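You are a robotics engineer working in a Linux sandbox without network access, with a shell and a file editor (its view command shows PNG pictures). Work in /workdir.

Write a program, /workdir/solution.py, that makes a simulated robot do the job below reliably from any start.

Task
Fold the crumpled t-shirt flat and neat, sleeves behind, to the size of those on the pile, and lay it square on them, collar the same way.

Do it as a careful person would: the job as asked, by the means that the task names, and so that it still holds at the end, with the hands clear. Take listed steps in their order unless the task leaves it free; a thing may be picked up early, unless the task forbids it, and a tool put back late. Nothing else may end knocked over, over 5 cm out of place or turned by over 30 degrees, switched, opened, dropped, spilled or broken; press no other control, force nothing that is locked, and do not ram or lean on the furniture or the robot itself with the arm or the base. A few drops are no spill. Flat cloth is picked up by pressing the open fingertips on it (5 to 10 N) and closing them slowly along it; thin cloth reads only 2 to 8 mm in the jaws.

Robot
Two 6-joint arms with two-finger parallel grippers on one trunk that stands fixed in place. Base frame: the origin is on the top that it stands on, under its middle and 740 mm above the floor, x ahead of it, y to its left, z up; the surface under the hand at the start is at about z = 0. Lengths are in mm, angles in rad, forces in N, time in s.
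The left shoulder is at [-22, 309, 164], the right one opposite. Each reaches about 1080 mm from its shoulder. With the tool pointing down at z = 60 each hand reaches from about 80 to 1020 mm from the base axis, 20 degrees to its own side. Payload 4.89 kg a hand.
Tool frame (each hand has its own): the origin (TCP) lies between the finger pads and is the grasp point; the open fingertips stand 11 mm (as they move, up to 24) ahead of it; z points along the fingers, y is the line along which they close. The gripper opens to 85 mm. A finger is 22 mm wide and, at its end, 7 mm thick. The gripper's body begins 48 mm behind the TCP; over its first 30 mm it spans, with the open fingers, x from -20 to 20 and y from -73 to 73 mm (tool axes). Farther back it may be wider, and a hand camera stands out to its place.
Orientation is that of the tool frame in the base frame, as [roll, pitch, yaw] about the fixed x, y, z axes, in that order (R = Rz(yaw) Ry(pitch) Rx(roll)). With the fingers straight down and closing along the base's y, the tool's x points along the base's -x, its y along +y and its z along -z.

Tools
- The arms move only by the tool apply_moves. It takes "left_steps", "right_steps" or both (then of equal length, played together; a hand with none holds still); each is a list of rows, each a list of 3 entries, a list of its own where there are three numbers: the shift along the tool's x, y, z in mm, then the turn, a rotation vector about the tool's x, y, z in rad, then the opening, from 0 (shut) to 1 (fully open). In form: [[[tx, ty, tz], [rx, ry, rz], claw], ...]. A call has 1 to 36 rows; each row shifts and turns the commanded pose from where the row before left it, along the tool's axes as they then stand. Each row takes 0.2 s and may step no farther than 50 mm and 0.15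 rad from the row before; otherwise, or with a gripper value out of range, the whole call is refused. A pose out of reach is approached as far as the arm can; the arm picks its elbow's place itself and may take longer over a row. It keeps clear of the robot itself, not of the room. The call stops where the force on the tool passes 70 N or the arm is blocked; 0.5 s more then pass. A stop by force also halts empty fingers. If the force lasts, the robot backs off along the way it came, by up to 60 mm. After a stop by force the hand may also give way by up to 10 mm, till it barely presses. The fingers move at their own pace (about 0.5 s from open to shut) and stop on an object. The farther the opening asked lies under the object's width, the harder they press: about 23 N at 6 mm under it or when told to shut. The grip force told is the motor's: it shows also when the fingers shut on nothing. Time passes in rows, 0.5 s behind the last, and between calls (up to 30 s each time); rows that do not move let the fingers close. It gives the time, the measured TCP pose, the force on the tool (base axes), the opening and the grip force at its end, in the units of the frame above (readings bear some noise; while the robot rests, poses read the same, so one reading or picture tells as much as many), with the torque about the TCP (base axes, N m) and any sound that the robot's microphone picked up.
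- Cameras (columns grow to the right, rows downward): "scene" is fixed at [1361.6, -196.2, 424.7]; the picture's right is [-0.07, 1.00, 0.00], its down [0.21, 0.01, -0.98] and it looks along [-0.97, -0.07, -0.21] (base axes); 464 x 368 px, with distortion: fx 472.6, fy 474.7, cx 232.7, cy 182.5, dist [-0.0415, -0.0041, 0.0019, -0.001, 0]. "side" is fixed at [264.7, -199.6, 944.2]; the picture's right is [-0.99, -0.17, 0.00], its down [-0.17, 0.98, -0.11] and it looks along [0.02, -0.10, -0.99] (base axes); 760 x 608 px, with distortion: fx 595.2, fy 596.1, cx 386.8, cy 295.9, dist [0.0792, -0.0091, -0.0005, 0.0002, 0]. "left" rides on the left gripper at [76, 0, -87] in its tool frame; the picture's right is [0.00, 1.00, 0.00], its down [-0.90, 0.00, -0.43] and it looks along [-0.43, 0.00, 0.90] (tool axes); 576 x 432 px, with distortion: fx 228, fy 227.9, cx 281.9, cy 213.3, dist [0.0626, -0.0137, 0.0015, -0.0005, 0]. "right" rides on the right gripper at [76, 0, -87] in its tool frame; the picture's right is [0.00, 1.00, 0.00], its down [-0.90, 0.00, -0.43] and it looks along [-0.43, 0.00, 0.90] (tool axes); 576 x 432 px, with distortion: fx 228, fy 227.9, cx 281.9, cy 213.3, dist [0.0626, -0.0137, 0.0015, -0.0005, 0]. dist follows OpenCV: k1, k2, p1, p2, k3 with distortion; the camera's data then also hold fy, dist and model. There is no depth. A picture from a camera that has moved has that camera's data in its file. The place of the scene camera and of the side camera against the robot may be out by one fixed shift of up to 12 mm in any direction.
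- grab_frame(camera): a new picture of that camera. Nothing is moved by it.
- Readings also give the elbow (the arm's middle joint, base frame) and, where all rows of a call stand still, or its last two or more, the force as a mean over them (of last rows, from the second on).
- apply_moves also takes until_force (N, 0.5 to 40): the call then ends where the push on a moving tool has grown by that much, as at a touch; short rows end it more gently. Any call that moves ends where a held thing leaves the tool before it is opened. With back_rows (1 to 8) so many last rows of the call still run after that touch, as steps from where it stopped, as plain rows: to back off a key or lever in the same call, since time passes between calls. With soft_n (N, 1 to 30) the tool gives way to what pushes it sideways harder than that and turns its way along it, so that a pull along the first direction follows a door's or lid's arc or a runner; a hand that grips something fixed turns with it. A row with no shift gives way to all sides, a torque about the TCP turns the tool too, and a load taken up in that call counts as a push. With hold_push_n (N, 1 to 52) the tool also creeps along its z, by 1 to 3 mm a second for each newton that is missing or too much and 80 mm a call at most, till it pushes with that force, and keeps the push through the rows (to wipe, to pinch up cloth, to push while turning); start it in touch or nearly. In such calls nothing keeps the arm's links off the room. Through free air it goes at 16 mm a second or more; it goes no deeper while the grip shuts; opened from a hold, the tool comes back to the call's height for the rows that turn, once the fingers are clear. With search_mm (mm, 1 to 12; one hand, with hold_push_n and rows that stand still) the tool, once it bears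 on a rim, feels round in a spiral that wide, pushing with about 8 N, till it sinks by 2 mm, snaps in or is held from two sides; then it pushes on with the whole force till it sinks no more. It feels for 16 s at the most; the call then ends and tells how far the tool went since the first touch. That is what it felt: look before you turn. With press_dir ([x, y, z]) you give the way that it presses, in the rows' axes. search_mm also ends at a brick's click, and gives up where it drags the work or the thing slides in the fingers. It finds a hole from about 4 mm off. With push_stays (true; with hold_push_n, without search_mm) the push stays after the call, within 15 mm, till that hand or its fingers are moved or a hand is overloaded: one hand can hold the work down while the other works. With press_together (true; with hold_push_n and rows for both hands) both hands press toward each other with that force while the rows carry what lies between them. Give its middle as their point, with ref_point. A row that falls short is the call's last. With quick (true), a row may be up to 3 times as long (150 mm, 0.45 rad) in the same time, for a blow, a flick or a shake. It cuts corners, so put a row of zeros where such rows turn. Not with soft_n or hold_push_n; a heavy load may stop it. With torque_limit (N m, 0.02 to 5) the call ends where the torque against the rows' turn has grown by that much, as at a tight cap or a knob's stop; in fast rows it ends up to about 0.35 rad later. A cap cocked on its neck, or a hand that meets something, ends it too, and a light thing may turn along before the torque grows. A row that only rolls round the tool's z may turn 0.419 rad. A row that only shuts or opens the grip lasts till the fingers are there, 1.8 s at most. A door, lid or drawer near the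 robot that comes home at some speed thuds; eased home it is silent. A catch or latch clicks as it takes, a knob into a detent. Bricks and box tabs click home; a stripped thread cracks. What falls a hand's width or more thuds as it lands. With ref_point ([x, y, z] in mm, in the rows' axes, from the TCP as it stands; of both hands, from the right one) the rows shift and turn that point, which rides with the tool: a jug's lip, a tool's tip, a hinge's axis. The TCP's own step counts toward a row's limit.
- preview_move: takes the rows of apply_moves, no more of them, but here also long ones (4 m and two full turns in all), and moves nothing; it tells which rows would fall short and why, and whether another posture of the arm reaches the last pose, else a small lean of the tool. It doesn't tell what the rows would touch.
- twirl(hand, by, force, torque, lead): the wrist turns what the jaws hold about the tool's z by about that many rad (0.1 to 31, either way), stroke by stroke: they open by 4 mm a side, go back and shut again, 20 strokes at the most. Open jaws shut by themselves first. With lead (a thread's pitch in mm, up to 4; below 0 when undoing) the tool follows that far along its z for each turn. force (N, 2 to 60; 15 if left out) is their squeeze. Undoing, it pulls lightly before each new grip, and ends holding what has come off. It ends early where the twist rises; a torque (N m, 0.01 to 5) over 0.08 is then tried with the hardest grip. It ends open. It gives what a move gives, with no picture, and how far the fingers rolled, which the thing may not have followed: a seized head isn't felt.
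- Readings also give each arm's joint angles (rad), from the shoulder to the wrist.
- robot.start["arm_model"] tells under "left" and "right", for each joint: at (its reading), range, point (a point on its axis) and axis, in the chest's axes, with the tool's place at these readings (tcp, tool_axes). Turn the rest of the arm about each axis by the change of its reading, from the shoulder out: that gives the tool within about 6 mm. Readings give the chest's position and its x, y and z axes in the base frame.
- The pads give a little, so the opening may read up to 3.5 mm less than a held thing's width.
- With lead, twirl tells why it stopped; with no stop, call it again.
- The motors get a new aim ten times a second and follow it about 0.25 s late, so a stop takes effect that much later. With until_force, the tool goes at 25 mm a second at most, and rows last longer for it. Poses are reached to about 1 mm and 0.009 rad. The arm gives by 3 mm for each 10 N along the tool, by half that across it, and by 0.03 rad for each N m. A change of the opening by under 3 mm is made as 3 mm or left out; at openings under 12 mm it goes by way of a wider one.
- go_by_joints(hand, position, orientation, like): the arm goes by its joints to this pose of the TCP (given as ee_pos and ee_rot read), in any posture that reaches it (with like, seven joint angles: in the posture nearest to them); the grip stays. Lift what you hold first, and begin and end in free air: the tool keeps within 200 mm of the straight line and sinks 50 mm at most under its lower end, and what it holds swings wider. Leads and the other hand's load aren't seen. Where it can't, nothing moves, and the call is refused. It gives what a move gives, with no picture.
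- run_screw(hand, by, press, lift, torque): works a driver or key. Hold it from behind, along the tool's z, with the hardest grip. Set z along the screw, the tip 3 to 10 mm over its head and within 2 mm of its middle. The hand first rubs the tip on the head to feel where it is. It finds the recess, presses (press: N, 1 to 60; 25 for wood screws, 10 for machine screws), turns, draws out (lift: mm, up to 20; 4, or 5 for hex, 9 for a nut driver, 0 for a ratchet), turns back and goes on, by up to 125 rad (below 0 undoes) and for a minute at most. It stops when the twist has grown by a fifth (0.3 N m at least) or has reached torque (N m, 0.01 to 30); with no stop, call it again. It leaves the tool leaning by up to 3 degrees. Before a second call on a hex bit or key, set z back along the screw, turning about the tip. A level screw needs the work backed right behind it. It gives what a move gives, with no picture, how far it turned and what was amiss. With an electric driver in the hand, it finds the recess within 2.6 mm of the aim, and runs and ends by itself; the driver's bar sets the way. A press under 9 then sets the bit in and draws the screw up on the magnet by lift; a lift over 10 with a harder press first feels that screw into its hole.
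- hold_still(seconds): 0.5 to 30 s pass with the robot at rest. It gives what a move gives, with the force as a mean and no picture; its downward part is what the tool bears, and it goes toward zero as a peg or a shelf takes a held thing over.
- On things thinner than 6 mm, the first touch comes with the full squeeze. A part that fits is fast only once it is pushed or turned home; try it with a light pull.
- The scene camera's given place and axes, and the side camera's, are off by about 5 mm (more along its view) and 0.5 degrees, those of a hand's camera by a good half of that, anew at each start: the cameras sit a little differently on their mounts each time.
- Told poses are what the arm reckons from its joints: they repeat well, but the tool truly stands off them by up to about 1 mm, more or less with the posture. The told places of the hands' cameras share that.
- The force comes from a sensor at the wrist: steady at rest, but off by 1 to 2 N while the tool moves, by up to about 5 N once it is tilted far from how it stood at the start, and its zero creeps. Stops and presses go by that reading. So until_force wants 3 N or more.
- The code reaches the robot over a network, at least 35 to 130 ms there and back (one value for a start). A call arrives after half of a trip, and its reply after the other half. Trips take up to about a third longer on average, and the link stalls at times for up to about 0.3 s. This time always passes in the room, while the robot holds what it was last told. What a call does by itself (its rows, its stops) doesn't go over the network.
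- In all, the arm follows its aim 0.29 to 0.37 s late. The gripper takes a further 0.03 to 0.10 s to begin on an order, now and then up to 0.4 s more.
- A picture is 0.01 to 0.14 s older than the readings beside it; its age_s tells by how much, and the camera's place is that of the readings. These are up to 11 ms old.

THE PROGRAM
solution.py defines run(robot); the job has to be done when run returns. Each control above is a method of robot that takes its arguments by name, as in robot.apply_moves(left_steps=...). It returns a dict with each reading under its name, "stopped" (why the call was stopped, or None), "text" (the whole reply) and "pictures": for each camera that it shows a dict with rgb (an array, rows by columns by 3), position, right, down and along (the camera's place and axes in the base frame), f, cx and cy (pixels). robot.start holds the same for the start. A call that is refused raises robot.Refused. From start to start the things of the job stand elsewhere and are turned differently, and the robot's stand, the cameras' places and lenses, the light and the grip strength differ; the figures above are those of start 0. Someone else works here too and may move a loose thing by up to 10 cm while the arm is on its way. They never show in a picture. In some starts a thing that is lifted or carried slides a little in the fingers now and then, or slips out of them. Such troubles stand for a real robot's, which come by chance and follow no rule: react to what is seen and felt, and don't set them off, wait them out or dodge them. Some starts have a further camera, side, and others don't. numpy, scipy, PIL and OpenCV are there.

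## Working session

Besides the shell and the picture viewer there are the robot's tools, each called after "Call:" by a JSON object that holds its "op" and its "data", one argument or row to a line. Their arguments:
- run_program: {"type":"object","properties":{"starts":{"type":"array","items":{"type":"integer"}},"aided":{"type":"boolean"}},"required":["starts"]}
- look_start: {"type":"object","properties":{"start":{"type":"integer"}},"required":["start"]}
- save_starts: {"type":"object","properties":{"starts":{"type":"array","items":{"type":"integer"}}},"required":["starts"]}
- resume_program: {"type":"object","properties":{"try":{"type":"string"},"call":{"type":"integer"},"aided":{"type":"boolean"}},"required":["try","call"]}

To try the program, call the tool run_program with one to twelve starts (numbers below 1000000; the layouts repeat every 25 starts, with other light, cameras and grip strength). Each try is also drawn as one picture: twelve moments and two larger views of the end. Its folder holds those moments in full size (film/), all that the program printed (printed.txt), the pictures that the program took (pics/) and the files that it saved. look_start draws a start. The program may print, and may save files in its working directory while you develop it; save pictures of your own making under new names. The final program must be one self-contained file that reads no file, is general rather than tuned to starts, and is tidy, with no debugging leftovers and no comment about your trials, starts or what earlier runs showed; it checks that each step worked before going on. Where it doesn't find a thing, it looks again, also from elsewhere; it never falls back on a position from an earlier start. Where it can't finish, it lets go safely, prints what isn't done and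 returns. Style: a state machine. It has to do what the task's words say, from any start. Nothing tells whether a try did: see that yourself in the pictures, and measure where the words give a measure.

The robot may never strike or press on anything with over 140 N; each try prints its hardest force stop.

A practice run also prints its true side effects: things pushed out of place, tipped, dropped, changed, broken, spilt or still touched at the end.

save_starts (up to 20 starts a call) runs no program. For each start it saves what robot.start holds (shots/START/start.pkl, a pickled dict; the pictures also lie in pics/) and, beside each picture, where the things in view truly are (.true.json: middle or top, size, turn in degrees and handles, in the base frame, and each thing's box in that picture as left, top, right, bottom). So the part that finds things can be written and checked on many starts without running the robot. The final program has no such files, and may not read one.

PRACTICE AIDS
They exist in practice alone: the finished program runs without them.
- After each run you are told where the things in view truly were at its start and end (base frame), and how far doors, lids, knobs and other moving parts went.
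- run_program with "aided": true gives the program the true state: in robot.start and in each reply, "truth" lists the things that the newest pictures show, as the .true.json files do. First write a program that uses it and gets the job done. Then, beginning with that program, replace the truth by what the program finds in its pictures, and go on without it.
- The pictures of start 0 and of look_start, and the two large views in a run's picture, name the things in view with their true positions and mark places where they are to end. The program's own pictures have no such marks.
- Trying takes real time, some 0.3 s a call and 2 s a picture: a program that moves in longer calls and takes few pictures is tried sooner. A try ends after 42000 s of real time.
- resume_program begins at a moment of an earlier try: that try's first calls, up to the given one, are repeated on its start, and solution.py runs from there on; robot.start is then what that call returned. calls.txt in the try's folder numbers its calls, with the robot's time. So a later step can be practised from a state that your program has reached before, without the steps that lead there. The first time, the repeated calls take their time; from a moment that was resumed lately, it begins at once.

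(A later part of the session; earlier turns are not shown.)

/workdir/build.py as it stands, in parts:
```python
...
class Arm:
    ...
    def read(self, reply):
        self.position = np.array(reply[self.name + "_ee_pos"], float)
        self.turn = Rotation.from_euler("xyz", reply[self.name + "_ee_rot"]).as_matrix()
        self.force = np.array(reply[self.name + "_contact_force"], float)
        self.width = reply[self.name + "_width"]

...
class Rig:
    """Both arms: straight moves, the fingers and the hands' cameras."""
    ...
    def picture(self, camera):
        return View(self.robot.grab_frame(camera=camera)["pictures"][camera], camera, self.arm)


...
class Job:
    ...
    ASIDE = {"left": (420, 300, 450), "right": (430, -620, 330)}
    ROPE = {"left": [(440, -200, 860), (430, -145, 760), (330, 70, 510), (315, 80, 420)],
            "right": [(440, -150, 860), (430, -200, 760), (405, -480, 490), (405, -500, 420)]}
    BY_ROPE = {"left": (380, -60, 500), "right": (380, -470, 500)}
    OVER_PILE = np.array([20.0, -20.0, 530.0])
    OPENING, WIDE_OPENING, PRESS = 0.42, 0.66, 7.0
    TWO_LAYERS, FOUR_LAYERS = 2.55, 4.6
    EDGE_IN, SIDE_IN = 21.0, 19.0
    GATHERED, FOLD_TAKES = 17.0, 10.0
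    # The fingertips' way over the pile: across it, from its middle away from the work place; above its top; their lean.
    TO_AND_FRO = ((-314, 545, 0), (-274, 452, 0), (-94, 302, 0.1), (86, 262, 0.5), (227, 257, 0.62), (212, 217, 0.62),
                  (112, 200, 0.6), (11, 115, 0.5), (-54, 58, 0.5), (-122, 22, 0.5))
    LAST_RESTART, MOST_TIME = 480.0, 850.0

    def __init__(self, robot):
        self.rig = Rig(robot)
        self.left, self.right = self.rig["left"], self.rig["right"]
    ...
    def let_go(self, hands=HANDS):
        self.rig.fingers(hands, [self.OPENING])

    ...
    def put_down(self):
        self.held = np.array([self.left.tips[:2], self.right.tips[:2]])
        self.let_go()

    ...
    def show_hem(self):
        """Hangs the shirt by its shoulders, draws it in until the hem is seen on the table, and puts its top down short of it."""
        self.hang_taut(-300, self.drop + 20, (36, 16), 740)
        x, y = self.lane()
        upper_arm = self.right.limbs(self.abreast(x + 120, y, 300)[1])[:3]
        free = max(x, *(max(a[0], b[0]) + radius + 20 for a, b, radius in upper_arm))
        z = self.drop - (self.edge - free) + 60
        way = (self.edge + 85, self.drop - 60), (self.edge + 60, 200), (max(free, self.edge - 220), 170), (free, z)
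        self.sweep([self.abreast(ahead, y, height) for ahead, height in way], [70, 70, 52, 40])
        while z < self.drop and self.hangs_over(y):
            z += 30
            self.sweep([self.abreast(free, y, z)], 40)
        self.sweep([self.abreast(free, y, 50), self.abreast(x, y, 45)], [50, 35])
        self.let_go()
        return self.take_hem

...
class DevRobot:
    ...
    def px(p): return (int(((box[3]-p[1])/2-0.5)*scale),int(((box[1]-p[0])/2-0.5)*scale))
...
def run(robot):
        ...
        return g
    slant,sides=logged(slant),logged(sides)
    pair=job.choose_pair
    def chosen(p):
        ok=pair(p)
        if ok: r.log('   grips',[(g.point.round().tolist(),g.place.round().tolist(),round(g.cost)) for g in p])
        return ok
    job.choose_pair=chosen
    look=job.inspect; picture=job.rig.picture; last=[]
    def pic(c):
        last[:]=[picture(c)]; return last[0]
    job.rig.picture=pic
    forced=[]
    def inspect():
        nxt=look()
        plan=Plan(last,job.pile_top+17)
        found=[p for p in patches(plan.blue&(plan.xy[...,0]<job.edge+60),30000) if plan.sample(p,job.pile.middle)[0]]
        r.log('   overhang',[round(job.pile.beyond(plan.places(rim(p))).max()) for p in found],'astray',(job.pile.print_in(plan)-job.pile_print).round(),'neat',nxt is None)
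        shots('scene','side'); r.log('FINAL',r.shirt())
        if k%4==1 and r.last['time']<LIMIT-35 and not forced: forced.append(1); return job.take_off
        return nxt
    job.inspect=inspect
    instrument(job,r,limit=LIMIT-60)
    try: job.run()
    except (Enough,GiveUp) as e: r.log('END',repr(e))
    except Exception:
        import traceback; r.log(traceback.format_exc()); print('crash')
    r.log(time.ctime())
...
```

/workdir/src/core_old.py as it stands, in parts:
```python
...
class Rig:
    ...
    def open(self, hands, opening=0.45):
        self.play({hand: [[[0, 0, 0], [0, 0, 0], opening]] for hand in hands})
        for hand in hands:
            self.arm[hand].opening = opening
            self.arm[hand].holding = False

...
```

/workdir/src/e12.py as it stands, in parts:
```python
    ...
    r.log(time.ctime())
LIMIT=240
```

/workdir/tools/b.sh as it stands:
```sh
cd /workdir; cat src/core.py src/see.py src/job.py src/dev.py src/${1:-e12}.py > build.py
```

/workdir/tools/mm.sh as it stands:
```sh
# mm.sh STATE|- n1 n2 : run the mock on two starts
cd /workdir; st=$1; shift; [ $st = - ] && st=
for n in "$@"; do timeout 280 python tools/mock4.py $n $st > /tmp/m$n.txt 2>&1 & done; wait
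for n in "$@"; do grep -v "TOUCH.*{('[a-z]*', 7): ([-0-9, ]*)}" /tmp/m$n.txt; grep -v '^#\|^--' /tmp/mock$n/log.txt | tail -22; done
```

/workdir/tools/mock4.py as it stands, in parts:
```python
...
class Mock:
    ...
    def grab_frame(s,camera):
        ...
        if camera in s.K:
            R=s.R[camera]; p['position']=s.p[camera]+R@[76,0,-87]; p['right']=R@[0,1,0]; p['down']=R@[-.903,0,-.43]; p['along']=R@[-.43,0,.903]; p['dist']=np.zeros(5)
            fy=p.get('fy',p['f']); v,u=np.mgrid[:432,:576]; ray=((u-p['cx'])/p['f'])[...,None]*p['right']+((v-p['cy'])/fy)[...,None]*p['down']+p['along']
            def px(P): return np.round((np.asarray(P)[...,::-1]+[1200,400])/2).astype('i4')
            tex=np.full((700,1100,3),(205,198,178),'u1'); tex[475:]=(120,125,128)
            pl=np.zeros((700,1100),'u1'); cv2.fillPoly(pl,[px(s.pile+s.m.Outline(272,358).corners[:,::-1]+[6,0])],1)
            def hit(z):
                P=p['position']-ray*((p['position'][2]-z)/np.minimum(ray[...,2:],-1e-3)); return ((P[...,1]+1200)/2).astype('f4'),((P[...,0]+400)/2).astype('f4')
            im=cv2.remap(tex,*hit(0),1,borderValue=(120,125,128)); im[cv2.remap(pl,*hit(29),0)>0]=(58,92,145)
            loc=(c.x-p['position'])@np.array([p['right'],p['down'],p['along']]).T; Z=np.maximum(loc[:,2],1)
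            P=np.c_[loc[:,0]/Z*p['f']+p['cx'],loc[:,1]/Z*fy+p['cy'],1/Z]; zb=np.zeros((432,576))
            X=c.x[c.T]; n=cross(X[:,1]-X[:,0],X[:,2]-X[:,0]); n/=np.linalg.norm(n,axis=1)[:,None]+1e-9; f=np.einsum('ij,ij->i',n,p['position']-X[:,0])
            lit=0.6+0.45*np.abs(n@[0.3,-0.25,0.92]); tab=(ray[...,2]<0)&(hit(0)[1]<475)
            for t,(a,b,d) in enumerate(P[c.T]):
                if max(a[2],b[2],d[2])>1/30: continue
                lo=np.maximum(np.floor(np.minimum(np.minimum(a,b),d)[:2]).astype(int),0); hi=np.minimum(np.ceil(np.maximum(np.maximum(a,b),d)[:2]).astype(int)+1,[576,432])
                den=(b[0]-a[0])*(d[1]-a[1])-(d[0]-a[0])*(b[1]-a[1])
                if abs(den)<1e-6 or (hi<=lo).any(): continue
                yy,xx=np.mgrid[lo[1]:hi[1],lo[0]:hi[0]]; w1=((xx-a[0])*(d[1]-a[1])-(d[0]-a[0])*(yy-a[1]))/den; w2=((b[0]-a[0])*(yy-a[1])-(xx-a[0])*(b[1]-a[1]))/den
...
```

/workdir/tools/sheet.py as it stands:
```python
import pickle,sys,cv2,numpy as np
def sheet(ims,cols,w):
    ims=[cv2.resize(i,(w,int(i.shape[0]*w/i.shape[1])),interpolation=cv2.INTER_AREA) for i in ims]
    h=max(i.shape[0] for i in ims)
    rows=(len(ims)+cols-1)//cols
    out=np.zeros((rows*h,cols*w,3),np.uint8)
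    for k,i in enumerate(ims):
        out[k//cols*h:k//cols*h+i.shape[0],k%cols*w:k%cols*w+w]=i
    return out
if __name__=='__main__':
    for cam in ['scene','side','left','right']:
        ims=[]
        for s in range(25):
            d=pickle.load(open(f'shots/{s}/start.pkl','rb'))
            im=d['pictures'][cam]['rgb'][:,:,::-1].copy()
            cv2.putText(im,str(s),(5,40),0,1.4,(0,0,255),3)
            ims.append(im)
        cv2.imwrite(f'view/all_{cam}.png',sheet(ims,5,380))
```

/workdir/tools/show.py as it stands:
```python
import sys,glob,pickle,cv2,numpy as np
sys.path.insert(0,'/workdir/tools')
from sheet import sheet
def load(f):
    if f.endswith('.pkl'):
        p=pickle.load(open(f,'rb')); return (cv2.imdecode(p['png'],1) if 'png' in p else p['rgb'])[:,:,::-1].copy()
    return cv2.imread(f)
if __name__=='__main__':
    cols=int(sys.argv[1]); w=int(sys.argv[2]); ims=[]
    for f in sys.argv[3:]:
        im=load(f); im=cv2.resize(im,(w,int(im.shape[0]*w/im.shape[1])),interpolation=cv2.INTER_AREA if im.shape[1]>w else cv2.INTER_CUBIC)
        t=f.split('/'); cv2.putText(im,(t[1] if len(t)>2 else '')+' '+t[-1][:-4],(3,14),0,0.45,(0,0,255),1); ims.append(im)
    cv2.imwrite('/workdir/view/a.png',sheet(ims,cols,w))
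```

```bash
cd /workdir; python - <<'E'
s=open('src/e12.py').read()
s=s.replace("picture=job.rig.picture; last=[]","picture=Rig.picture; last=[]").replace("""    def pic(c):
        last[:]=[picture(c)]; return last[0]
    job.rig.picture=pic""","""    def pic(rig,c):
        last[:]=[picture(rig,c)]; return last[0]
    Rig.picture=pic""")
open('src/e12.py','w').write(s)
s=open('tools/mock4.py').read()
s=s.replace("im[cv2.remap(pl,*hit(29),0)>0]=(58,92,145)\n","im[cv2.remap(pl,*hit(29),0)>0]=(58,92,145)\n            pl[:]=0; cv2.fillPoly(pl,[px(s.pile+[(180,20),(204,20),(204,100),(180,100)])],1); im[cv2.remap(pl,*hit(38),0)>0]=(200,200,200)\n")
open('tools/mock4.py','w').write(s)
E
sh tools/b.sh; sed -i 's/^LIMIT=240/LIMIT=400/' build.py; LAY1=1 sh tools/mm.sh - 13 14
```

```text
> 9 survey
> 10 take_shoulders
  pinch 17 take_shoulders left [212.  38.] [[-321.0, 158.0], [-348.0, 197.0], [-322.0, 192.0]]
  pinch 17 take_shoulders right [ 489. -418.] [[306.0, 158.0]]
> 17 show_hem
  TOUCH 32 show_hem {('right', 1): (-5, 3)}
> 33 take_hem
  TOUCH 36 take_hem {('right', 0): (-7, 0)}
  TOUCH 39 take_hem {('right', 0): (-7, 0)}
  pinch 43 take_hem left [469. -51.] [[-215.0, 639.0]]
  pinch 43 take_hem right [ 469. -481.] [[215.0, 628.0]]
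  TOUCH 43 take_hem {('right', 0): (-7, 0)}
> 43 lay_by_hem
  TOUCH 46 lay_by_hem {('right', 0): (-6, 0)}
> 53 take_waist
  pinch 63 take_waist left [434.  93.] [[-215.0, 351.0]]
  pinch 71 take_waist right [ 434. -337.] [[215.0, 373.0]]
> 71 fold_across
> 80 take_side
> 87 take_sleeves
> 87 take_shoulders
  pinch 93 take_shoulders left [398.   6.] [[-277.0, 120.0], [-241.0, 94.0], [-236.0, 128.0]]
  pinch 93 take_shoulders right [ 334. -496.] [[321.0, 167.0], [331.0, 216.0], [315.0, 255.0], [279.0, 224.0], [236.0, 543.0]]
> 93 show_hem
  TOUCH 105 show_hem {('right', 1): (-20, 14)}
  TOUCH 108 show_hem {('right', 1): (-4, 1), ('right', 0): (-8, 9)}
  TOUCH 109 show_hem {('right', 0): (-10, 0)}
> 109 take_hem
  TOUCH 111 take_hem {('right', 0): (-33, 9)}
> 111 survey
  TOUCH 113 survey {('right', 0): (-33, 1)}
> 113 draw_out
  TOUCH 115 draw_out {('right', 0): (-33, 6)}
  POLE 117 draw_out (22, 'right', [176.0, -12.0, 42.0])
  TOUCH 117 draw_out {('right', 0): (-33, 7)}
  pinch 121 draw_out right [176. -12.] [[-294.0, 133.0], [-302.0, 272.0], [-257.0, 128.0], [-268.0, 234.0], [-300.0, 224.0]]
  POLE 121 draw_out (23, 'right', [176.0, -12.0, 30.0])
  TOUCH 121 draw_out {('right', 0): (-33, 8)}
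> 121 lay_rope
  TOUCH 124 lay_rope {('right', 0): (-41, 3)}
> 127 take_tail
  pinch 134 take_tail left [ 470. -377.] [[-129.0, 660.0], [-43.0, 660.0], [204.0, 639.0]]
> 134 spread
> 146 survey
> 149 draw_out
  pinch 157 draw_out right [ 528. -218.] [[229.0, 156.0]]
> 157 lay_rope
> 163 take_tail
  ARMS 166 take_tail (19, 7, [300.0, -274.0, 70.0], [405.0, -500.0, 420.0], (19, 9, 1), [[-0.85, -0.0, -0.0], [-1.57, -0.0, 0.0]])
  pinch 170 take_tail left [ 300. -274.] [[-215.0, 644.0]]
  ARMS 170 take_tail (27, 0, [300.0, -274.0, 30.0], [405.0, -500.0, 420.0], (27, 7, 1), [[-0.85, -0.0, -0.0], [-1.57, -0.0, 0.0]])
> 170 spread
  ARMS 173 spread (20, 0, [309.0, -258.0, 84.0], [407.0, -505.0, 420.0], (20, 9, 1), [[-0.9, -0.0, -0.0], [-1.57, -0.0, 0.0]])
> 183 survey
> 185 draw_out
  pinch 193 draw_out right [ 444. -268.] [[-365.0, 185.0], [-236.0, 170.0], [-300.0, 234.0], [-266.0, 152.0], [-257.0, 213.0]]
> 193 lay_rope
> 199 take_tail
  pinch 205 take_tail left [ 332. -332.] [[215.0, 649.0]]
> 205 spread
  TOUCH 220 spread {('right', 0): (-3, 22)}
  TOUCH 221 spread {('right', 0): (-4, 0)}
> 221 survey
  TOUCH 224 survey {('right', 0): (-12, 0)}
> 224 draw_out
  TOUCH 226 draw_out {('right', 0): (-12, 0)}
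  TOUCH 228 draw_out {('right', 0): (-12, 0)}
  pinch 231 draw_out right [ 444. -302.] [[287.0, 141.0], [312.0, 146.0], [285.0, 179.0], [-236.0, 660.0]]
  TOUCH 231 draw_out {('right', 0): (-12, 0)}
> 231 lay_rope
  TOUCH 234 lay_rope {('right', 0): (-1, 0)}
> 237 take_tail
  ARMS 240 take_tail (32, 9, [354.0, -462.0, 30.0], [405.0, -500.0, 420.0], (32, 6, 1), [[0.27, 0.12, -0.12], [-1.57, -0.0, 0.0]])
  TOUCH 240 take_tail {('left', 7): (-47, 9), ('left', 8): (-27, 8), ('left', 6): (-19, 9)}
  pinch 244 take_tail left [ 358. -466.] [[-204.0, 554.0], [129.0, 234.0], [-88.0, 166.0], [-107.0, 213.0], [-168.0, 51.0]]
  ARMS 244 take_tail (30, 8, [355.0, -463.0, 25.0], [405.0, -500.0, 420.0], (30, 6, 1), [[0.27, 0.12, -0.12], [-1.57, -0.0, 0.0]])
  TOUCH 244 take_tail {('left', 6): (-23, 8), ('left', 7): (-47, 0), ('left', 8): (-26, 7)}
> 244 spread
   1 t=10.4 survey>take_shoulders mis 0.10 right 1.0
   2 t=42.6 take_hem>lay_by_hem w 468 st 480 at [ 490. -266.] 0.0
   slant -0.0
   sides [ 236.4 -231.6]
   sides [     nan -224.895]
   3 t=71.4 take_waist>fold_across w nan st 440 at [ 149. -113.] -179.2 depths [21. 21.]
   fold [ 173. -240.] -0.1
   4 t=86.6 take_side>take_sleeves w 479 st 476 l 352 sk 0.050 as 0 mis 0.8
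   pile [[348. 294.]] 0.0 277 365 top 38.0 edge 550.0
   grips [([253.0, 185.0], [398.0, 6.0], 0), ([-253.0, 185.0], [334.0, -496.0], 0)]
   5 t=111.4 take_hem>survey w nan st 64 at [ 262. -273.] 28.1
   6 t=112.6 survey>draw_out
   7 t=133.6 take_tail>spread
   halves [[2.3, 106.0, 400.0], [2.45, 79.0, 382.0]] 1.0 span 556.0035713830187
   8 t=149.2 survey>draw_out mis 0.67 right -0.0
   9 t=169.8 take_tail>spread
   halves [[-2.48, -21.0, 310.0], [-2.48, 37.0, 315.0]] 0.97 span 665.2007223103496
   10 t=185.4 survey>draw_out mis 0.69 right 0.0
   11 t=205.2 take_tail>spread
   halves [[0.72, 13.0, 367.0], [0.72, -14.0, 332.0]] 1.0 span 743.1747799234381
   12 t=223.8 survey>draw_out mis 0.79 right -0.0
   13 t=243.8 take_tail>spread
> 9 survey
> 10 take_shoulders
  pinch 18 take_shoulders left [204.  43.] [[-224.0, 81.0], [-335.0, 182.0]]
  pinch 18 take_shoulders right [ 473. -467.] [[322.0, 192.0], [326.0, 165.0]]
> 18 show_hem
  TOUCH 32 show_hem {('right', 1): (-10, 1)}
> 33 take_hem
  TOUCH 36 take_hem {('right', 0): (-15, 0)}
  TOUCH 39 take_hem {('right', 0): (-15, 0)}
  pinch 42 take_hem left [497. -43.] [[-215.0, 639.0]]
  pinch 42 take_hem right [ 454. -472.] [[215.0, 639.0]]
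  TOUCH 42 take_hem {('right', 0): (-15, 0)}
> 42 lay_by_hem
  TOUCH 45 lay_by_hem {('right', 0): (-14, 0)}
> 52 take_waist
  pinch 63 take_waist left [434.  89.] [[-215.0, 351.0]]
  pinch 71 take_waist right [ 434. -339.] [[215.0, 351.0]]
> 71 fold_across
> 79 take_side
> 86 take_sleeves
> 86 take_shoulders
  pinch 93 take_shoulders left [372.  38.] [[-301.0, 159.0]]
  pinch 93 take_shoulders right [ 348. -558.] [[324.0, 174.0], [346.0, 211.0]]
> 93 show_hem
> 111 take_hem
  TOUCH 113 take_hem {('right', 0): (-33, 0)}
> 113 survey
  TOUCH 115 survey {('right', 0): (-33, 0)}
> 115 draw_out
  TOUCH 117 draw_out {('right', 0): (-33, 0)}
  TOUCH 119 draw_out {('right', 0): (-33, 0)}
  pinch 123 draw_out right [176.  36.] [[-277.0, 120.0], [-279.0, 202.0], [-279.0, 234.0]]
  TOUCH 123 draw_out {('right', 0): (-33, 0)}
> 123 lay_rope
  TOUCH 126 lay_rope {('right', 0): (-69, 3)}
> 129 take_tail
  pinch 136 take_tail left [ 494. -306.] [[308.0, 202.0], [190.0, 646.0]]
> 136 spread
  TOUCH 148 spread {('right', 0): (-1, 22)}
  TOUCH 149 spread {('right', 0): (-2, 0)}
> 149 survey
  TOUCH 151 survey {('right', 0): (-13, 9)}
> 151 draw_out
  TOUCH 153 draw_out {('right', 0): (-13, 4)}
  TOUCH 155 draw_out {('right', 0): (-13, 5)}
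  pinch 159 draw_out right [ 310. -224.] [[-207.0, 632.0]]
  TOUCH 159 draw_out {('right', 0): (-13, 8)}
> 159 lay_rope
> 165 take_tail
> 166 survey
> 168 draw_out
  pinch 176 draw_out right [ 478. -342.] [[215.0, 479.0], [204.0, 564.0]]
> 176 lay_rope
> 182 take_tail
  ARMS 185 take_tail (22, 7, [298.0, -418.0, 54.0], [405.0, -500.0, 420.0], (22, 8, 1), [[-0.6, -0.0, -0.0], [-1.57, 0.0, 0.0]])
  pinch 189 take_tail left [ 298. -418.] [[-201.0, 463.0]]
  ARMS 189 take_tail (22, 8, [298.0, -418.0, 25.0], [405.0, -500.0, 420.0], (22, 6, 1), [[-0.6, -0.0, -0.0], [-1.57, 0.0, 0.0]])
  TOUCH 189 take_tail {('left', 7): (-23, 8), ('left', 8): (-1, 8)}
> 189 spread
  ARMS 191 spread (15, 0, [307.0, -396.0, 84.0], [407.0, -502.0, 420.0], (15, 8, 1), [[-0.66, -0.0, -0.0], [-1.57, 0.0, 0.0]])
> 199 survey
> 202 draw_out
  pinch 210 draw_out right [ 504. -176.] [[64.0, 43.0], [64.0, 106.0]]
> 210 lay_rope
> 216 take_tail
  ARMS 219 take_tail (16, 9, [332.0, -462.0, 30.0], [405.0, -500.0, 420.0], (16, 6, 1), [[0.13, 0.16, -0.08], [-1.57, 0.0, 0.0]])
  POLE 219 take_tail (22, 'left', [332.0, -462.0, 30.0])
  TOUCH 219 take_tail {('left', 7): (-47, 7), ('left', 8): (-27, 9)}
  pinch 223 take_tail left [ 337. -464.] [[-16.0, 644.0], [-3.0, 371.0], [110.0, 426.0]]
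  ARMS 223 take_tail (13, 8, [333.0, -462.0, 25.0], [405.0, -500.0, 420.0], (13, 6, 1), [[0.13, 0.16, -0.08], [-1.57, 0.0, 0.0]])
  POLE 223 take_tail (22, 'left', [332.0, -462.0, 30.0])
  TOUCH 223 take_tail {('left', 7): (-45, 0), ('left', 8): (-26, 7)}
> 223 spread
  ARMS 226 spread (10, 3, [358.0, -372.0, 260.0], [414.0, -500.0, 420.0], (10, 6, 8), [[-0.3, -0.0, -0.08], [-1.57, 0.0, 0.0]])
  TOUCH 232 spread {('left', 7): (-44, 1), ('left', 8): (-18, 0), ('right', 7): (-23, 1), ('right', 8): (-11, 1)}
  TOUCH 238 spread {('left', 7): (-46, 8), ('left', 8): (-28, 5), ('right', 7): (-40, 19), ('right', 8): (-26, 19), ('left', 5): (-14, 13), ('left', 6): (-39, 13), ('right', 1): (-59, 22), ('right', 2): (-50, 15), ('right', 0): (-70, 22)}
  TOUCH 239 spread {('left', 7): (-41, 0), ('left', 8): (-17, 0), ('right', 0): (-67, 0), ('right', 1): (-59, 0), ('right', 2): (-49, 0), ('right', 8): (-10, 0)}
> 239 survey
start 14 sim time 243 real 209
   1 t=10.4 survey>take_shoulders mis 0.09 right -1.0
   2 t=42.2 take_hem>lay_by_hem w 469 st 474 at [ 496. -260.] -5.6
   slant -0.001
   sides [ 238.332 -227.69 ]
   sides [     nan -230.269]
   3 t=71.0 take_waist>fold_across w nan st 436 at [ 136. -123.] -176.0 depths [21. 21.]
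   fold [ 176. -246.] 0.0
   4 t=86.2 take_side>take_sleeves w 480 st 494 l 339 sk -0.000 as 1 mis 1.4
   pile [[347. 294.]] 0.0 277 365 top 38.0 edge 550.0
   grips [([298.0, 185.0], [372.0, 38.0], 0), ([-298.0, 185.0], [348.0, -558.0], 0)]
   5 t=113.4 take_hem>survey w 451 st 390 at [ 484. -257.] -4.1
   6 t=114.6 survey>draw_out
   7 t=135.8 take_tail>spread
   halves [[-3.14, -29.0, 320.0], [-3.14, 28.0, 320.0]] 0.97 span 605.189086341298
   8 t=151.4 survey>draw_out mis 0.96 right -0.0
   9 t=168.0 survey>draw_out
   10 t=188.6 take_tail>spread
   halves [[-0.95, -24.0, 359.0], [-0.95, -24.0, 404.0]] 1.0 span 454.8072698336407
   11 t=202.4 survey>draw_out mis 0.53 right 0.0
   12 t=222.8 take_tail>spread
END GiveUp('the shirt is not on the table')
Wed Dec 30 01:53:12 2026
```

```bash
cd /workdir; python tools/show.py 3 660 /tmp/mock13/v0[245].jpg /tmp/mock14/v0[245].jpg; grep -n 'show_hem' /tmp/mock14/log.txt | cut -c1-170
```

```text
22:-- show_hem at call 12
23:#13 [    7] t=20.2 show_hem n=9  L[440 5 524] w5.8 F[-0.0 -10.0 -0.0] R[440 -605 524] w5.8 F[0.0 10.0 0.0] 
24:#14 [    9] t=21.8 show_hem n=4  L[609 5 526] w5.8 F[0.1 -10.0 -0.0] R[615 -605 524] w5.8 F[-0.1 10.0 0.0] 
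25:#15 [   13] t=25.6 show_hem n=15  L[285 60 299] w5.8 F[0.1 -10.0 -0.0] R[288 -550 300] w5.8 F[-0.1 10.0 0.0] 
26:#16 pic 6 left show_hem ([[553, -22, -109], [554, -491, -76], [286, -550, 282], [284, 69, 245], [293, -179, 198]], 0)
27:#17 pic 7 right show_hem ([[553, -22, -109], [554, -491, -76], [286, -550, 282], [284, 69, 245], [293, -179, 198]], 0)
28:#18 [   15] t=26.6 show_hem n=1  L[285 60 329] w5.8 F[0.0 -10.0 -0.0] R[287 -550 330] w5.8 F[-0.0 10.0 0.0] 
29:#19 pic 8 left show_hem ([[554, -23, -86], [554, -491, -50], [286, -550, 312], [284, 69, 275], [290, -179, 228]], 0)
30:#20 pic 9 right show_hem ([[554, -23, -86], [554, -491, -50], [286, -550, 312], [284, 69, 275], [290, -179, 228]], 0)
31:#21 [   16] t=27.6 show_hem n=1  L[285 60 359] w5.8 F[0.0 -10.0 -0.0] R[286 -550 359] w5.8 F[-0.0 10.0 0.0] 
32:#22 pic 10 left show_hem ([[559, -30, -37], [529, -496, 2], [285, -550, 342], [281, 68, 305], [282, -179, 258]], 0)
33:#23 pic 11 right show_hem ([[559, -30, -37], [529, -496, 2], [285, -550, 342], [281, 68, 305], [282, -179, 258]], 0)
34:#24 [   17] t=28.6 show_hem n=1  L[285 60 389] w5.8 F[-0.0 -10.0 -0.0] R[285 -550 389] w5.8 F[0.0 10.0 0.0] 
35:#25 pic 12 left show_hem ([[521, -26, 2], [474, -494, 2], [285, -550, 371], [279, 68, 336], [279, -179, 289]], 0)
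36:#26 pic 13 right show_hem ([[521, -26, 2], [474, -494, 2], [285, -550, 371], [279, 68, 336], [279, -179, 289]], 0)
37:#27 [   22] t=31.8 show_hem n=12  L[160 60 71] w5.8 F[0.3 -10.0 -0.0] R[176 -550 73] w5.8 F[-0.3 10.0 0.0] 
38:#28 pic 14 scene show_hem ([[520, -26, 2], [474, -494, 2], [167, -549, 57], [170, 83, 28], [165, -184, 9]], 0)
39:#29 [   23] t=32.8 show_hem n=1  L[160 60 71] w35.7 F[0.0 0.0 0.0] R[176 -550 73] w35.7 F[0.0 0.0 0.0] 
84:-- show_hem at call 57
85:#58 [   62] t=95.0 show_hem n=8  L[440 -27 521] w2.9 F[-0.0 -0.0 -0.0] R[440 -573 521] w5.8 F[0.0 0.0 0.0] 
86:#59 [   63] t=96.0 show_hem n=1  L[440 -9 521] w2.9 F[-0.0 -0.0 -0.0] R[440 -591 521] w5.8 F[0.0 0.0 0.0] 
87:#60 [   64] t=97.0 show_hem n=1  L[440 9 521] w2.9 F[-0.0 -2.8 -0.0] R[440 -609 521] w5.8 F[0.0 2.8 0.0] 
88:#61 [   65] t=98.0 show_hem n=1  L[440 17 521] w2.9 F[-0.0 -4.7 -0.0] R[440 -617 521] w5.8 F[0.0 4.7 0.0] 
89:#62 [   67] t=99.6 show_hem n=4  L[610 17 523] w2.9 F[0.0 -4.7 -0.0] R[615 -617 521] w5.8 F[-0.0 4.7 0.0] 
90:#63 [   71] t=103.4 show_hem n=15  L[292 60 303] w2.9 F[0.0 -4.7 -0.0] R[293 -574 304] w5.8 F[-0.0 4.7 0.0] 
91:#64 pic 21 left show_hem ([[552, -29, -97], [553, -460, -37], [302, -594, 298], [324, 84, 273], [329, -236, 169]], 0)
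92:#65 pic 22 right show_hem ([[552, -29, -97], [553, -460, -37], [302, -594, 298], [324, 84, 273], [329, -236, 169]], 0)
93:#66 [   73] t=104.4 show_hem n=1  L[292 60 333] w2.9 F[-0.0 -4.7 -0.0] R[292 -574 333] w5.8 F[0.0 4.7 0.0] 
94:#67 pic 23 left show_hem ([[553, -29, -72], [552, -458, -30], [301, -594, 328], [325, 81, 303], [322, -236, 198]], 0)
95:#68 pic 24 right show_hem ([[553, -29, -72], [552, -458, -30], [301, -594, 328], [325, 81, 303], [322, -236, 198]], 0)
96:#69 [   74] t=105.4 show_hem n=1  L[292 60 363] w2.9 F[-0.0 -4.7 -0.0] R[292 -574 363] w5.8 F[0.0 4.7 0.0] 
97:#70 pic 25 left show_hem ([[540, -32, -2], [488, -459, 3], [301, -594, 358], [332, 69, 335], [302, -236, 225]], 0)
98:#71 pic 26 right show_hem ([[540, -32, -2], [488, -459, 3], [301, -594, 358], [332, 69, 335], [302, -236, 225]], 0)
99:#72 [   76] t=106.4 show_hem n=1  L[292 60 393] w2.9 F[-0.0 -4.7 -0.0] R[292 -574 393] w5.8 F[0.0 4.7 0.0] 
100:#73 pic 27 left show_hem ([[502, -30, 2], [451, -457, 3], [301, -594, 388], [330, 44, 392], [300, -236, 255]], 0)
101:#74 pic 28 right show_hem ([[502, -30, 2], [451, -457, 3], [301, -594, 388], [330, 44, 392], [300, -236, 255]], 0)
102:#75 [   81] t=109.6 show_hem n=12  L[160 60 71] w2.9 F[0.1 -4.7 -0.0] R[175 -574 73] w5.8 F[-0.1 4.7 0.0] 
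103:#76 pic 29 scene show_hem ([[500, -30, 2], [447, -456, 3], [179, -594, 62], [185, 43, 86], [250, -235, 17]], 0)
104:#77 [   82] t=110.6 show_hem n=1  L[160 60 71] w35.7 F[0.0 0.0 0.0] R[175 -574 73] w35.7 F[0.0 0.0 0.0] 
```

View /workdir/view/a.png

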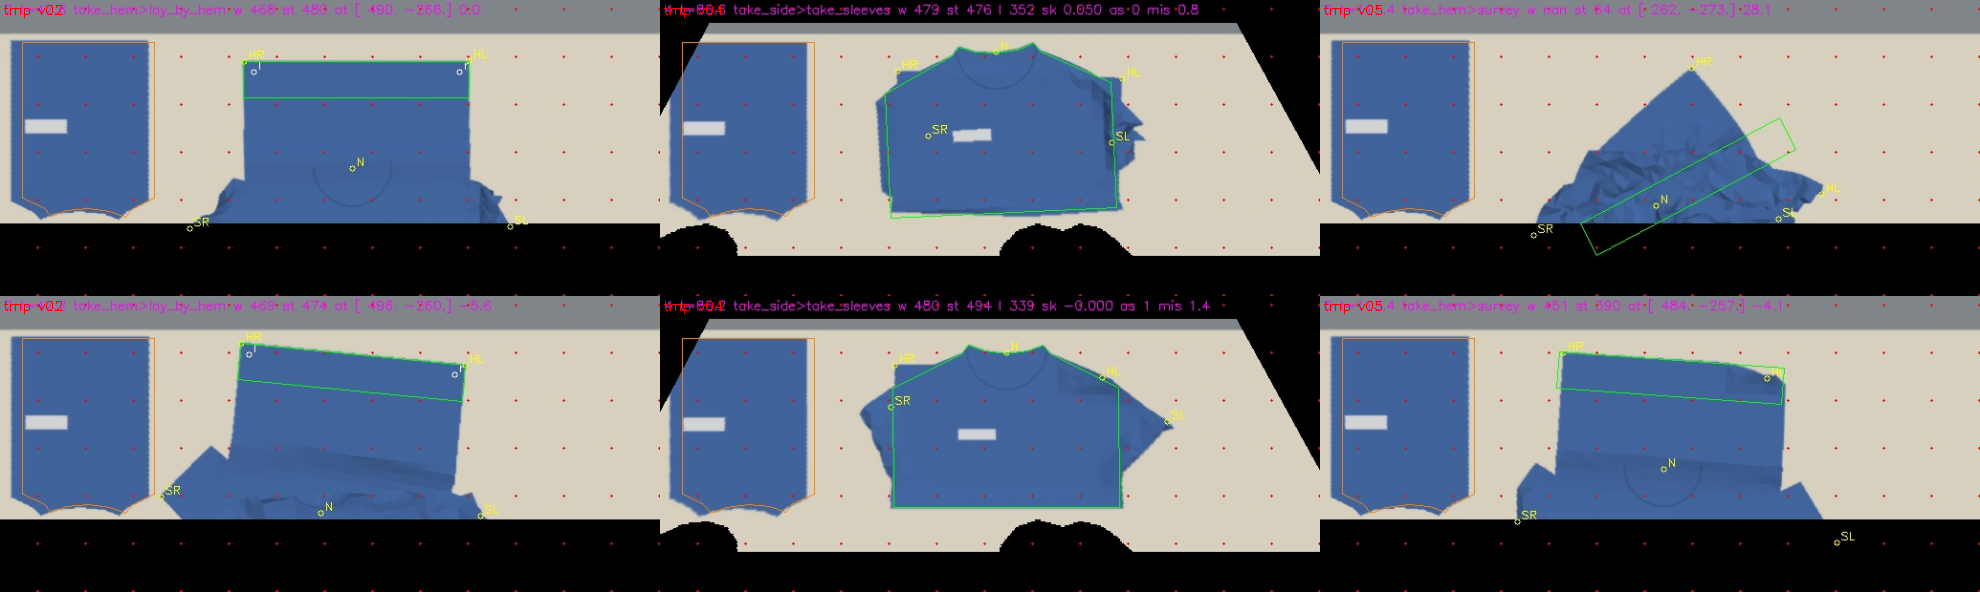

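```bash
cd /workdir; tail -22 /tmp/mock14/log.txt | cut -c1-190; python tools/show.py 3 660 /tmp/mock14/v1[12].jpg runs/023_start80/v06.jpg runs/023_start83/v06.jpg runs/023_start87/v06.jpg runs/023_start77/v06.jpg runs/023_start75/v08.jpg runs/023_start76/v05.jpg runs/023_start78/v05.jpg
```

```text
#132 [  170] t=219.2 take_tail n=10  L[332 -462 30] w35.7 F[0.0 0.0 0.0] R[405 -500 420] w5.8 F[0.0 0.0 0.0] 
#133 [  171] t=222.8 take_tail n=9 push L[333 -462 25] w8.7 F[0.0 -0.0 -0.0] R[405 -500 420] w5.8 F[-0.0 0.0 0.0] 
   12 t=222.8 take_tail>spread
-- spread at call 133
#134 [  176] t=225.6 spread n=10  L[432 -99 574] w8.7 F[0.0 -0.0 -0.0] R[440 -501 571] w5.8 F[-0.0 0.0 0.0] 
#135 [  178] t=226.6 spread n=1  L[434 -75 573] w8.7 F[0.0 -0.0 -0.0] R[440 -525 571] w5.8 F[-0.0 0.0 0.0] 
#136 [  182] t=227.6 spread n=1  L[436 -51 573] w8.7 F[0.0 -0.0 -0.0] R[440 -549 571] w5.8 F[-0.0 0.0 0.0] 
#137 [  186] t=228.6 spread n=1  L[438 -27 572] w8.7 F[0.0 -0.0 -0.0] R[440 -573 571] w5.8 F[-0.0 0.0 0.0] 
#138 [  190] t=229.6 spread n=1  L[439 -3 572] w8.7 F[0.0 -2.2 -0.0] R[440 -597 571] w5.8 F[-0.0 2.2 0.0] 
#139 [  192] t=230.6 spread n=1  L[440 12 571] w8.7 F[0.0 -5.7 -0.0] R[440 -612 571] w5.8 F[-0.0 5.7 0.0] 
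#140 [  195] t=232.2 spread n=4  L[605 12 574] w8.7 F[0.1 -5.7 -0.0] R[613 -612 572] w5.8 F[-0.1 5.7 0.0] 
#141 [  206] t=237.6 spread n=23  L[160 60 37] w8.7 F[0.1 -5.7 -0.0] R[176 -563 39] w5.8 F[-0.1 5.7 0.0] 
#142 [  208] t=238.6 spread n=1  L[160 60 37] w35.7 F[0.0 0.0 0.0] R[176 -563 39] w35.7 F[0.0 0.0 0.0] 
-- survey at call 142
#143 [  208] t=241.4 survey n=10  L[300 -80 560] w35.7 F[0.0 0.0 0.0] R[330 -580 560] w35.7 F[0.0 0.0 0.0] 
#144 pic 44 left survey ([[1270, -84, 2183], [1314, 72, 2496], [1051, -204, 2384], [1357, -266, 2071], [1352, -372, 2322]], 0)
#145 pic 45 right survey ([[1270, -84, 2183], [1314, 72, 2496], [1051, -204, 2384], [1357, -266, 2071], [1352, -372, 2322]], 0)
#146 [  208] t=242.8 survey n=3  L[200 0 560] w35.7 F[0.0 0.0 0.0] R[250 -780 560] w35.7 F[0.0 0.0 0.0] 
#147 pic 46 left survey ([[1270, -84, 2183], [1314, 72, 2496], [1051, -204, 2384], [1357, -266, 2071], [1352, -372, 2322]], 0)
#148 pic 47 right survey ([[1270, -84, 2183], [1314, 72, 2496], [1051, -204, 2384], [1357, -266, 2071], [1352, -372, 2322]], 0)
END GiveUp('the shirt is not on the table')
Wed Dec 30 01:53:12 2026
```

View /workdir/view/a.png

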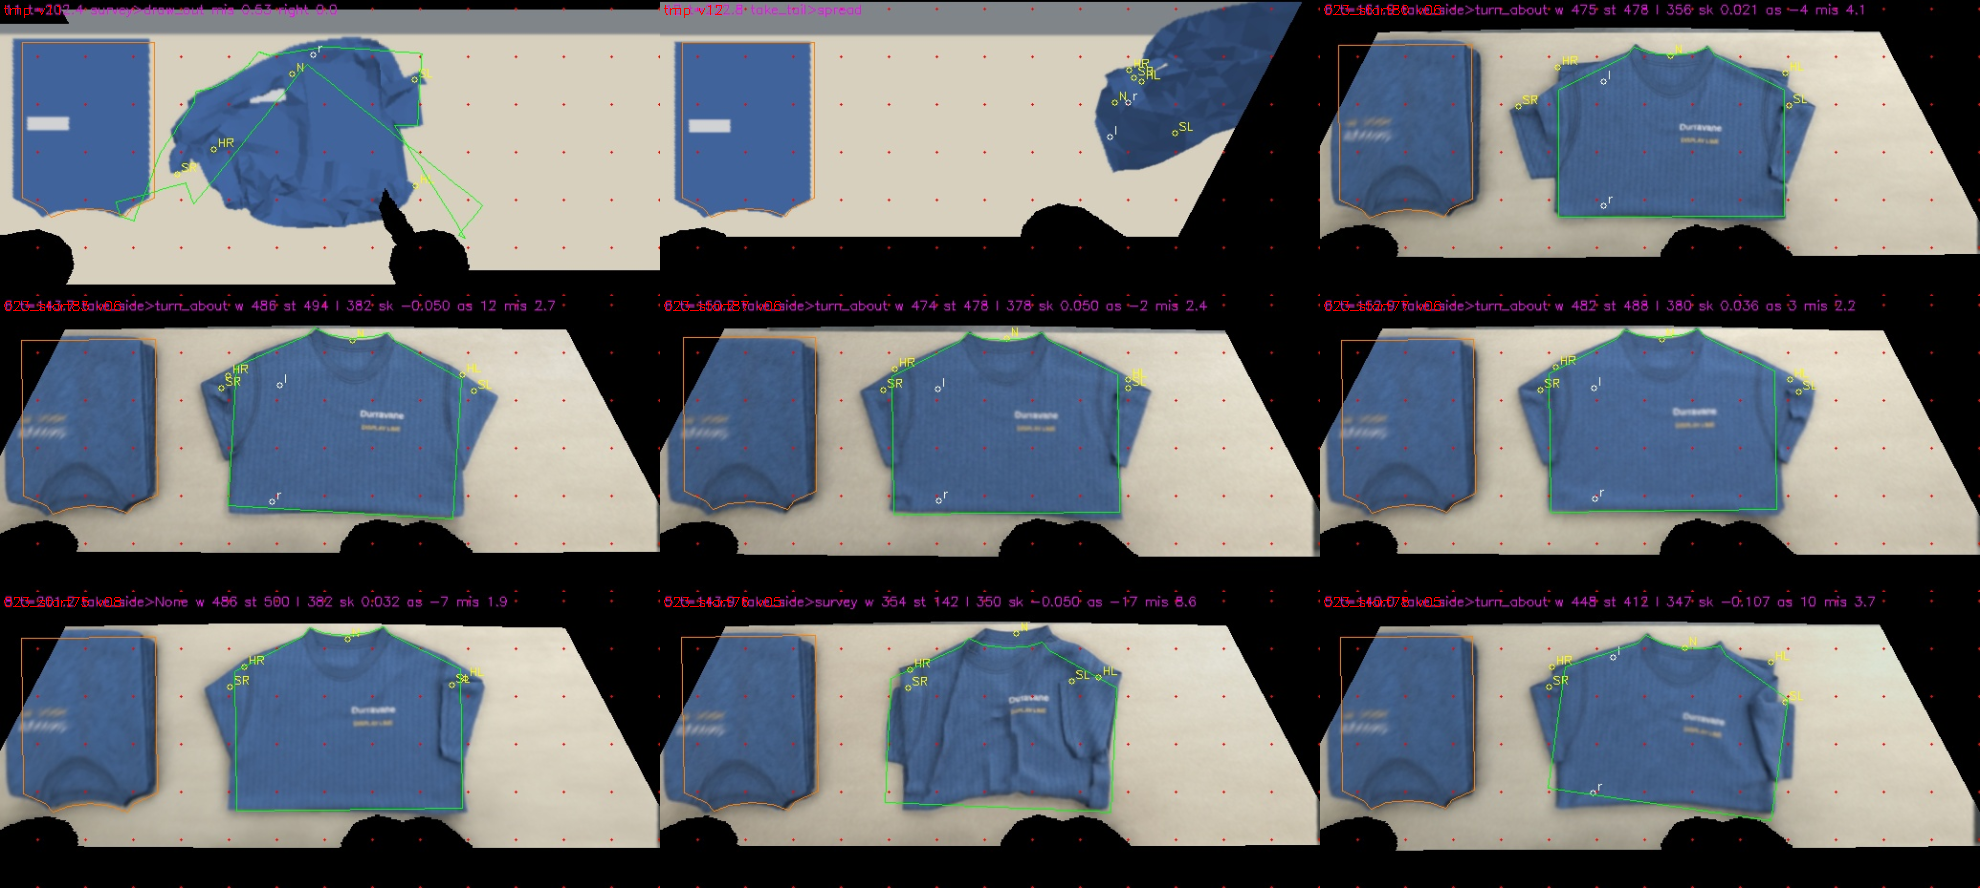

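```bash
cd /workdir; python - <<'E'
s=open('src/job.py').read()
a='''[50, 35])
        self.let_go()
        return self.take_hem'''
assert a in s
s=s.replace(a,'''[50, 35])
        self.put_down()
        return self.take_hem''')
open('src/job.py','w').write(s)
E
sh tools/b.sh; sed -i 's/^LIMIT=240/LIMIT=190/; s/GATHERED, FOLD_TAKES = 17.0, 10.0/GATHERED, FOLD_TAKES = 17.0, -10.0/; s/limit=LIMIT-60/limit=120/' build.py; LAY1=1 sh tools/mm.sh - 13 21
```

```text
> 9 survey
> 10 take_shoulders
  pinch 17 take_shoulders left [212.  38.] [[-321.0, 158.0], [-348.0, 197.0], [-322.0, 192.0]]
  pinch 17 take_shoulders right [ 489. -418.] [[306.0, 158.0]]
> 17 show_hem
  TOUCH 32 show_hem {('right', 1): (-5, 3)}
> 33 take_hem
  TOUCH 36 take_hem {('right', 0): (-7, 0)}
  TOUCH 39 take_hem {('right', 0): (-7, 0)}
  pinch 43 take_hem left [469. -51.] [[-215.0, 639.0]]
  pinch 43 take_hem right [ 469. -481.] [[215.0, 628.0]]
  TOUCH 43 take_hem {('right', 0): (-7, 0)}
> 43 lay_by_hem
  TOUCH 46 lay_by_hem {('right', 0): (-6, 0)}
> 53 take_waist
  pinch 63 take_waist left [414.  93.] [[-215.0, 373.0]]
  pinch 71 take_waist right [ 414. -338.] [[215.0, 394.0]]
> 71 fold_across
> 80 take_side
  pinch 94 take_side left [437. -92.] [[-150.0, 106.0], [-139.0, 639.0], [-182.0, 639.0]]
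  pinch 94 take_side right [ 197. -100.] [[-150.0, 351.0], [-150.0, 405.0]]
> 94 turn_about
> 100 stack
> 111 inspect
> 115 take_off
  pinch 121 take_off left [347. 294.] [[0.0, 192.0], [-7.0, 568.0], [-322.0, 181.0], [300.0, 192.0], [292.0, 144.0]]
> 121 lay_rope
> 127 take_tail
> 128 survey
> 130 draw_out
start 13 sim time 130 real 127
Wed Dec 30 01:55:21 2026
layout 13
   pile [[348. 294.]] -0.0 277 365 top 38.0 edge 550.0
   grips [([321.0, 176.0], [212.0, 38.0], 23), ([-300.0, 160.0], [489.0, -418.0], 0)]
   halves [[0.86, 50.0, 332.0], [0.86, 36.0, 314.0]] 0.985 span 571.2915219535489
   1 t=10.4 survey>take_shoulders mis 0.10 right 1.0
   2 t=42.6 take_hem>lay_by_hem w 468 st 480 at [ 490. -266.] 0.0
   slant 0.0
   sides [ 237.407 -231.586]
   sides [     nan -224.895]
   3 t=71.4 take_waist>fold_across w nan st 440 at [ 149. -113.] -179.2 depths [21. 21.]
   fold [ 173. -244.] -1.5
   4 t=94.2 take_side>turn_about w 478 st 454 l 371 sk 0.057 as 2 mis 0.7
   pile [[348. 294.]] 0.0 277 365 top 38.0 edge 550.0
   overhang [16] astray [ -4. 122.] neat False
FINAL {'centre': [284.0, -185.0, 16.0], 'lies_open': 0, 'own_corners': [[254.0, 218.0, 40.0], [324.0, 309.0, 41.0], [378.0, 316.0, 41.0], [345.0, 338.0, 71.0]], 'neck': [231.0, 305.0, 47.0], 'box': [[213.0, 148.0, 23.0], [539.0, 433.0, 96.0]]}
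   5 t=130.4 survey>draw_out
END Enough()
Wed Dec 30 01:57:28 2026
> 9 survey
> 10 take_shoulders
  pinch 17 take_shoulders left [212.  38.] [[-321.0, 158.0], [-348.0, 197.0], [-322.0, 192.0]]
  pinch 17 take_shoulders right [ 489. -418.] [[306.0, 158.0]]
> 17 show_hem
  TOUCH 32 show_hem {('right', 1): (-8, 3)}
> 33 take_hem
  TOUCH 36 take_hem {('right', 0): (-14, 9)}
  TOUCH 39 take_hem {('right', 0): (-14, 9)}
  pinch 43 take_hem left [469. -49.] [[-215.0, 639.0]]
  pinch 43 take_hem right [ 471. -481.] [[215.0, 639.0]]
  TOUCH 43 take_hem {('right', 0): (-14, 8)}
> 43 lay_by_hem
  TOUCH 46 lay_by_hem {('right', 0): (-14, 0)}
> 53 take_waist
  pinch 63 take_waist left [415.  91.] [[-215.0, 373.0]]
  pinch 71 take_waist right [ 414. -339.] [[215.0, 373.0]]
> 71 fold_across
> 80 take_side
  pinch 94 take_side left [ 463. -103.] [[-146.0, 77.0], [-150.0, 660.0]]
  pinch 94 take_side right [ 199. -100.] [[-150.0, 341.0], [-150.0, 405.0]]
> 94 turn_about
> 100 stack
> 111 inspect
> 115 take_off
  pinch 121 take_off left [348. 294.] [[0.0, 192.0], [0.0, 564.0], [-322.0, 181.0], [312.0, 146.0], [327.0, 237.0], [292.0, 196.0]]
> 121 lay_rope
> 127 take_tail
> 128 survey
> 130 draw_out
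start 21 sim time 130 real 128
Wed Dec 30 01:55:26 2026
layout 21
   pile [[348. 294.]] -0.0 277 365 top 38.0 edge 550.0
   grips [([323.0, 176.0], [212.0, 38.0], 23), ([-300.0, 160.0], [489.0, -418.0], 0)]
   halves [[0.87, 51.0, 332.0], [0.87, 36.0, 314.0]] 0.985 span 572.8643902695616
   1 t=10.4 survey>take_shoulders mis 0.10 right 1.0
   2 t=42.6 take_hem>lay_by_hem w 470 st 478 at [ 491. -265.] 0.4
   slant 0.005
   sides [ 238.498 -229.392]
   sides [     nan -226.404]
   3 t=71.4 take_waist>fold_across w nan st 440 at [ 146. -116.] -180.0 depths [21. 21.]
   fold [ 178. -248.] 0.0
   4 t=94.2 take_side>turn_about w 476 st 472 l 357 sk -0.014 as 7 mis 1.0
   pile [[348. 294.]] 0.0 277 365 top 38.0 edge 550.0
   overhang [11] astray [ -6. 122.] neat False
FINAL {'centre': [293.0, -207.0, 16.0], 'lies_open': 0, 'own_corners': [[251.0, 235.0, 43.0], [317.0, 336.0, 52.0], [321.0, 256.0, 41.0], [347.0, 341.0, 56.0]], 'neck': [181.0, 291.0, 40.0], 'box': [[165.0, 142.0, 32.0], [520.0, 430.0, 94.0]]}
   5 t=130.4 survey>draw_out
END Enough()
Wed Dec 30 01:57:35 2026
```

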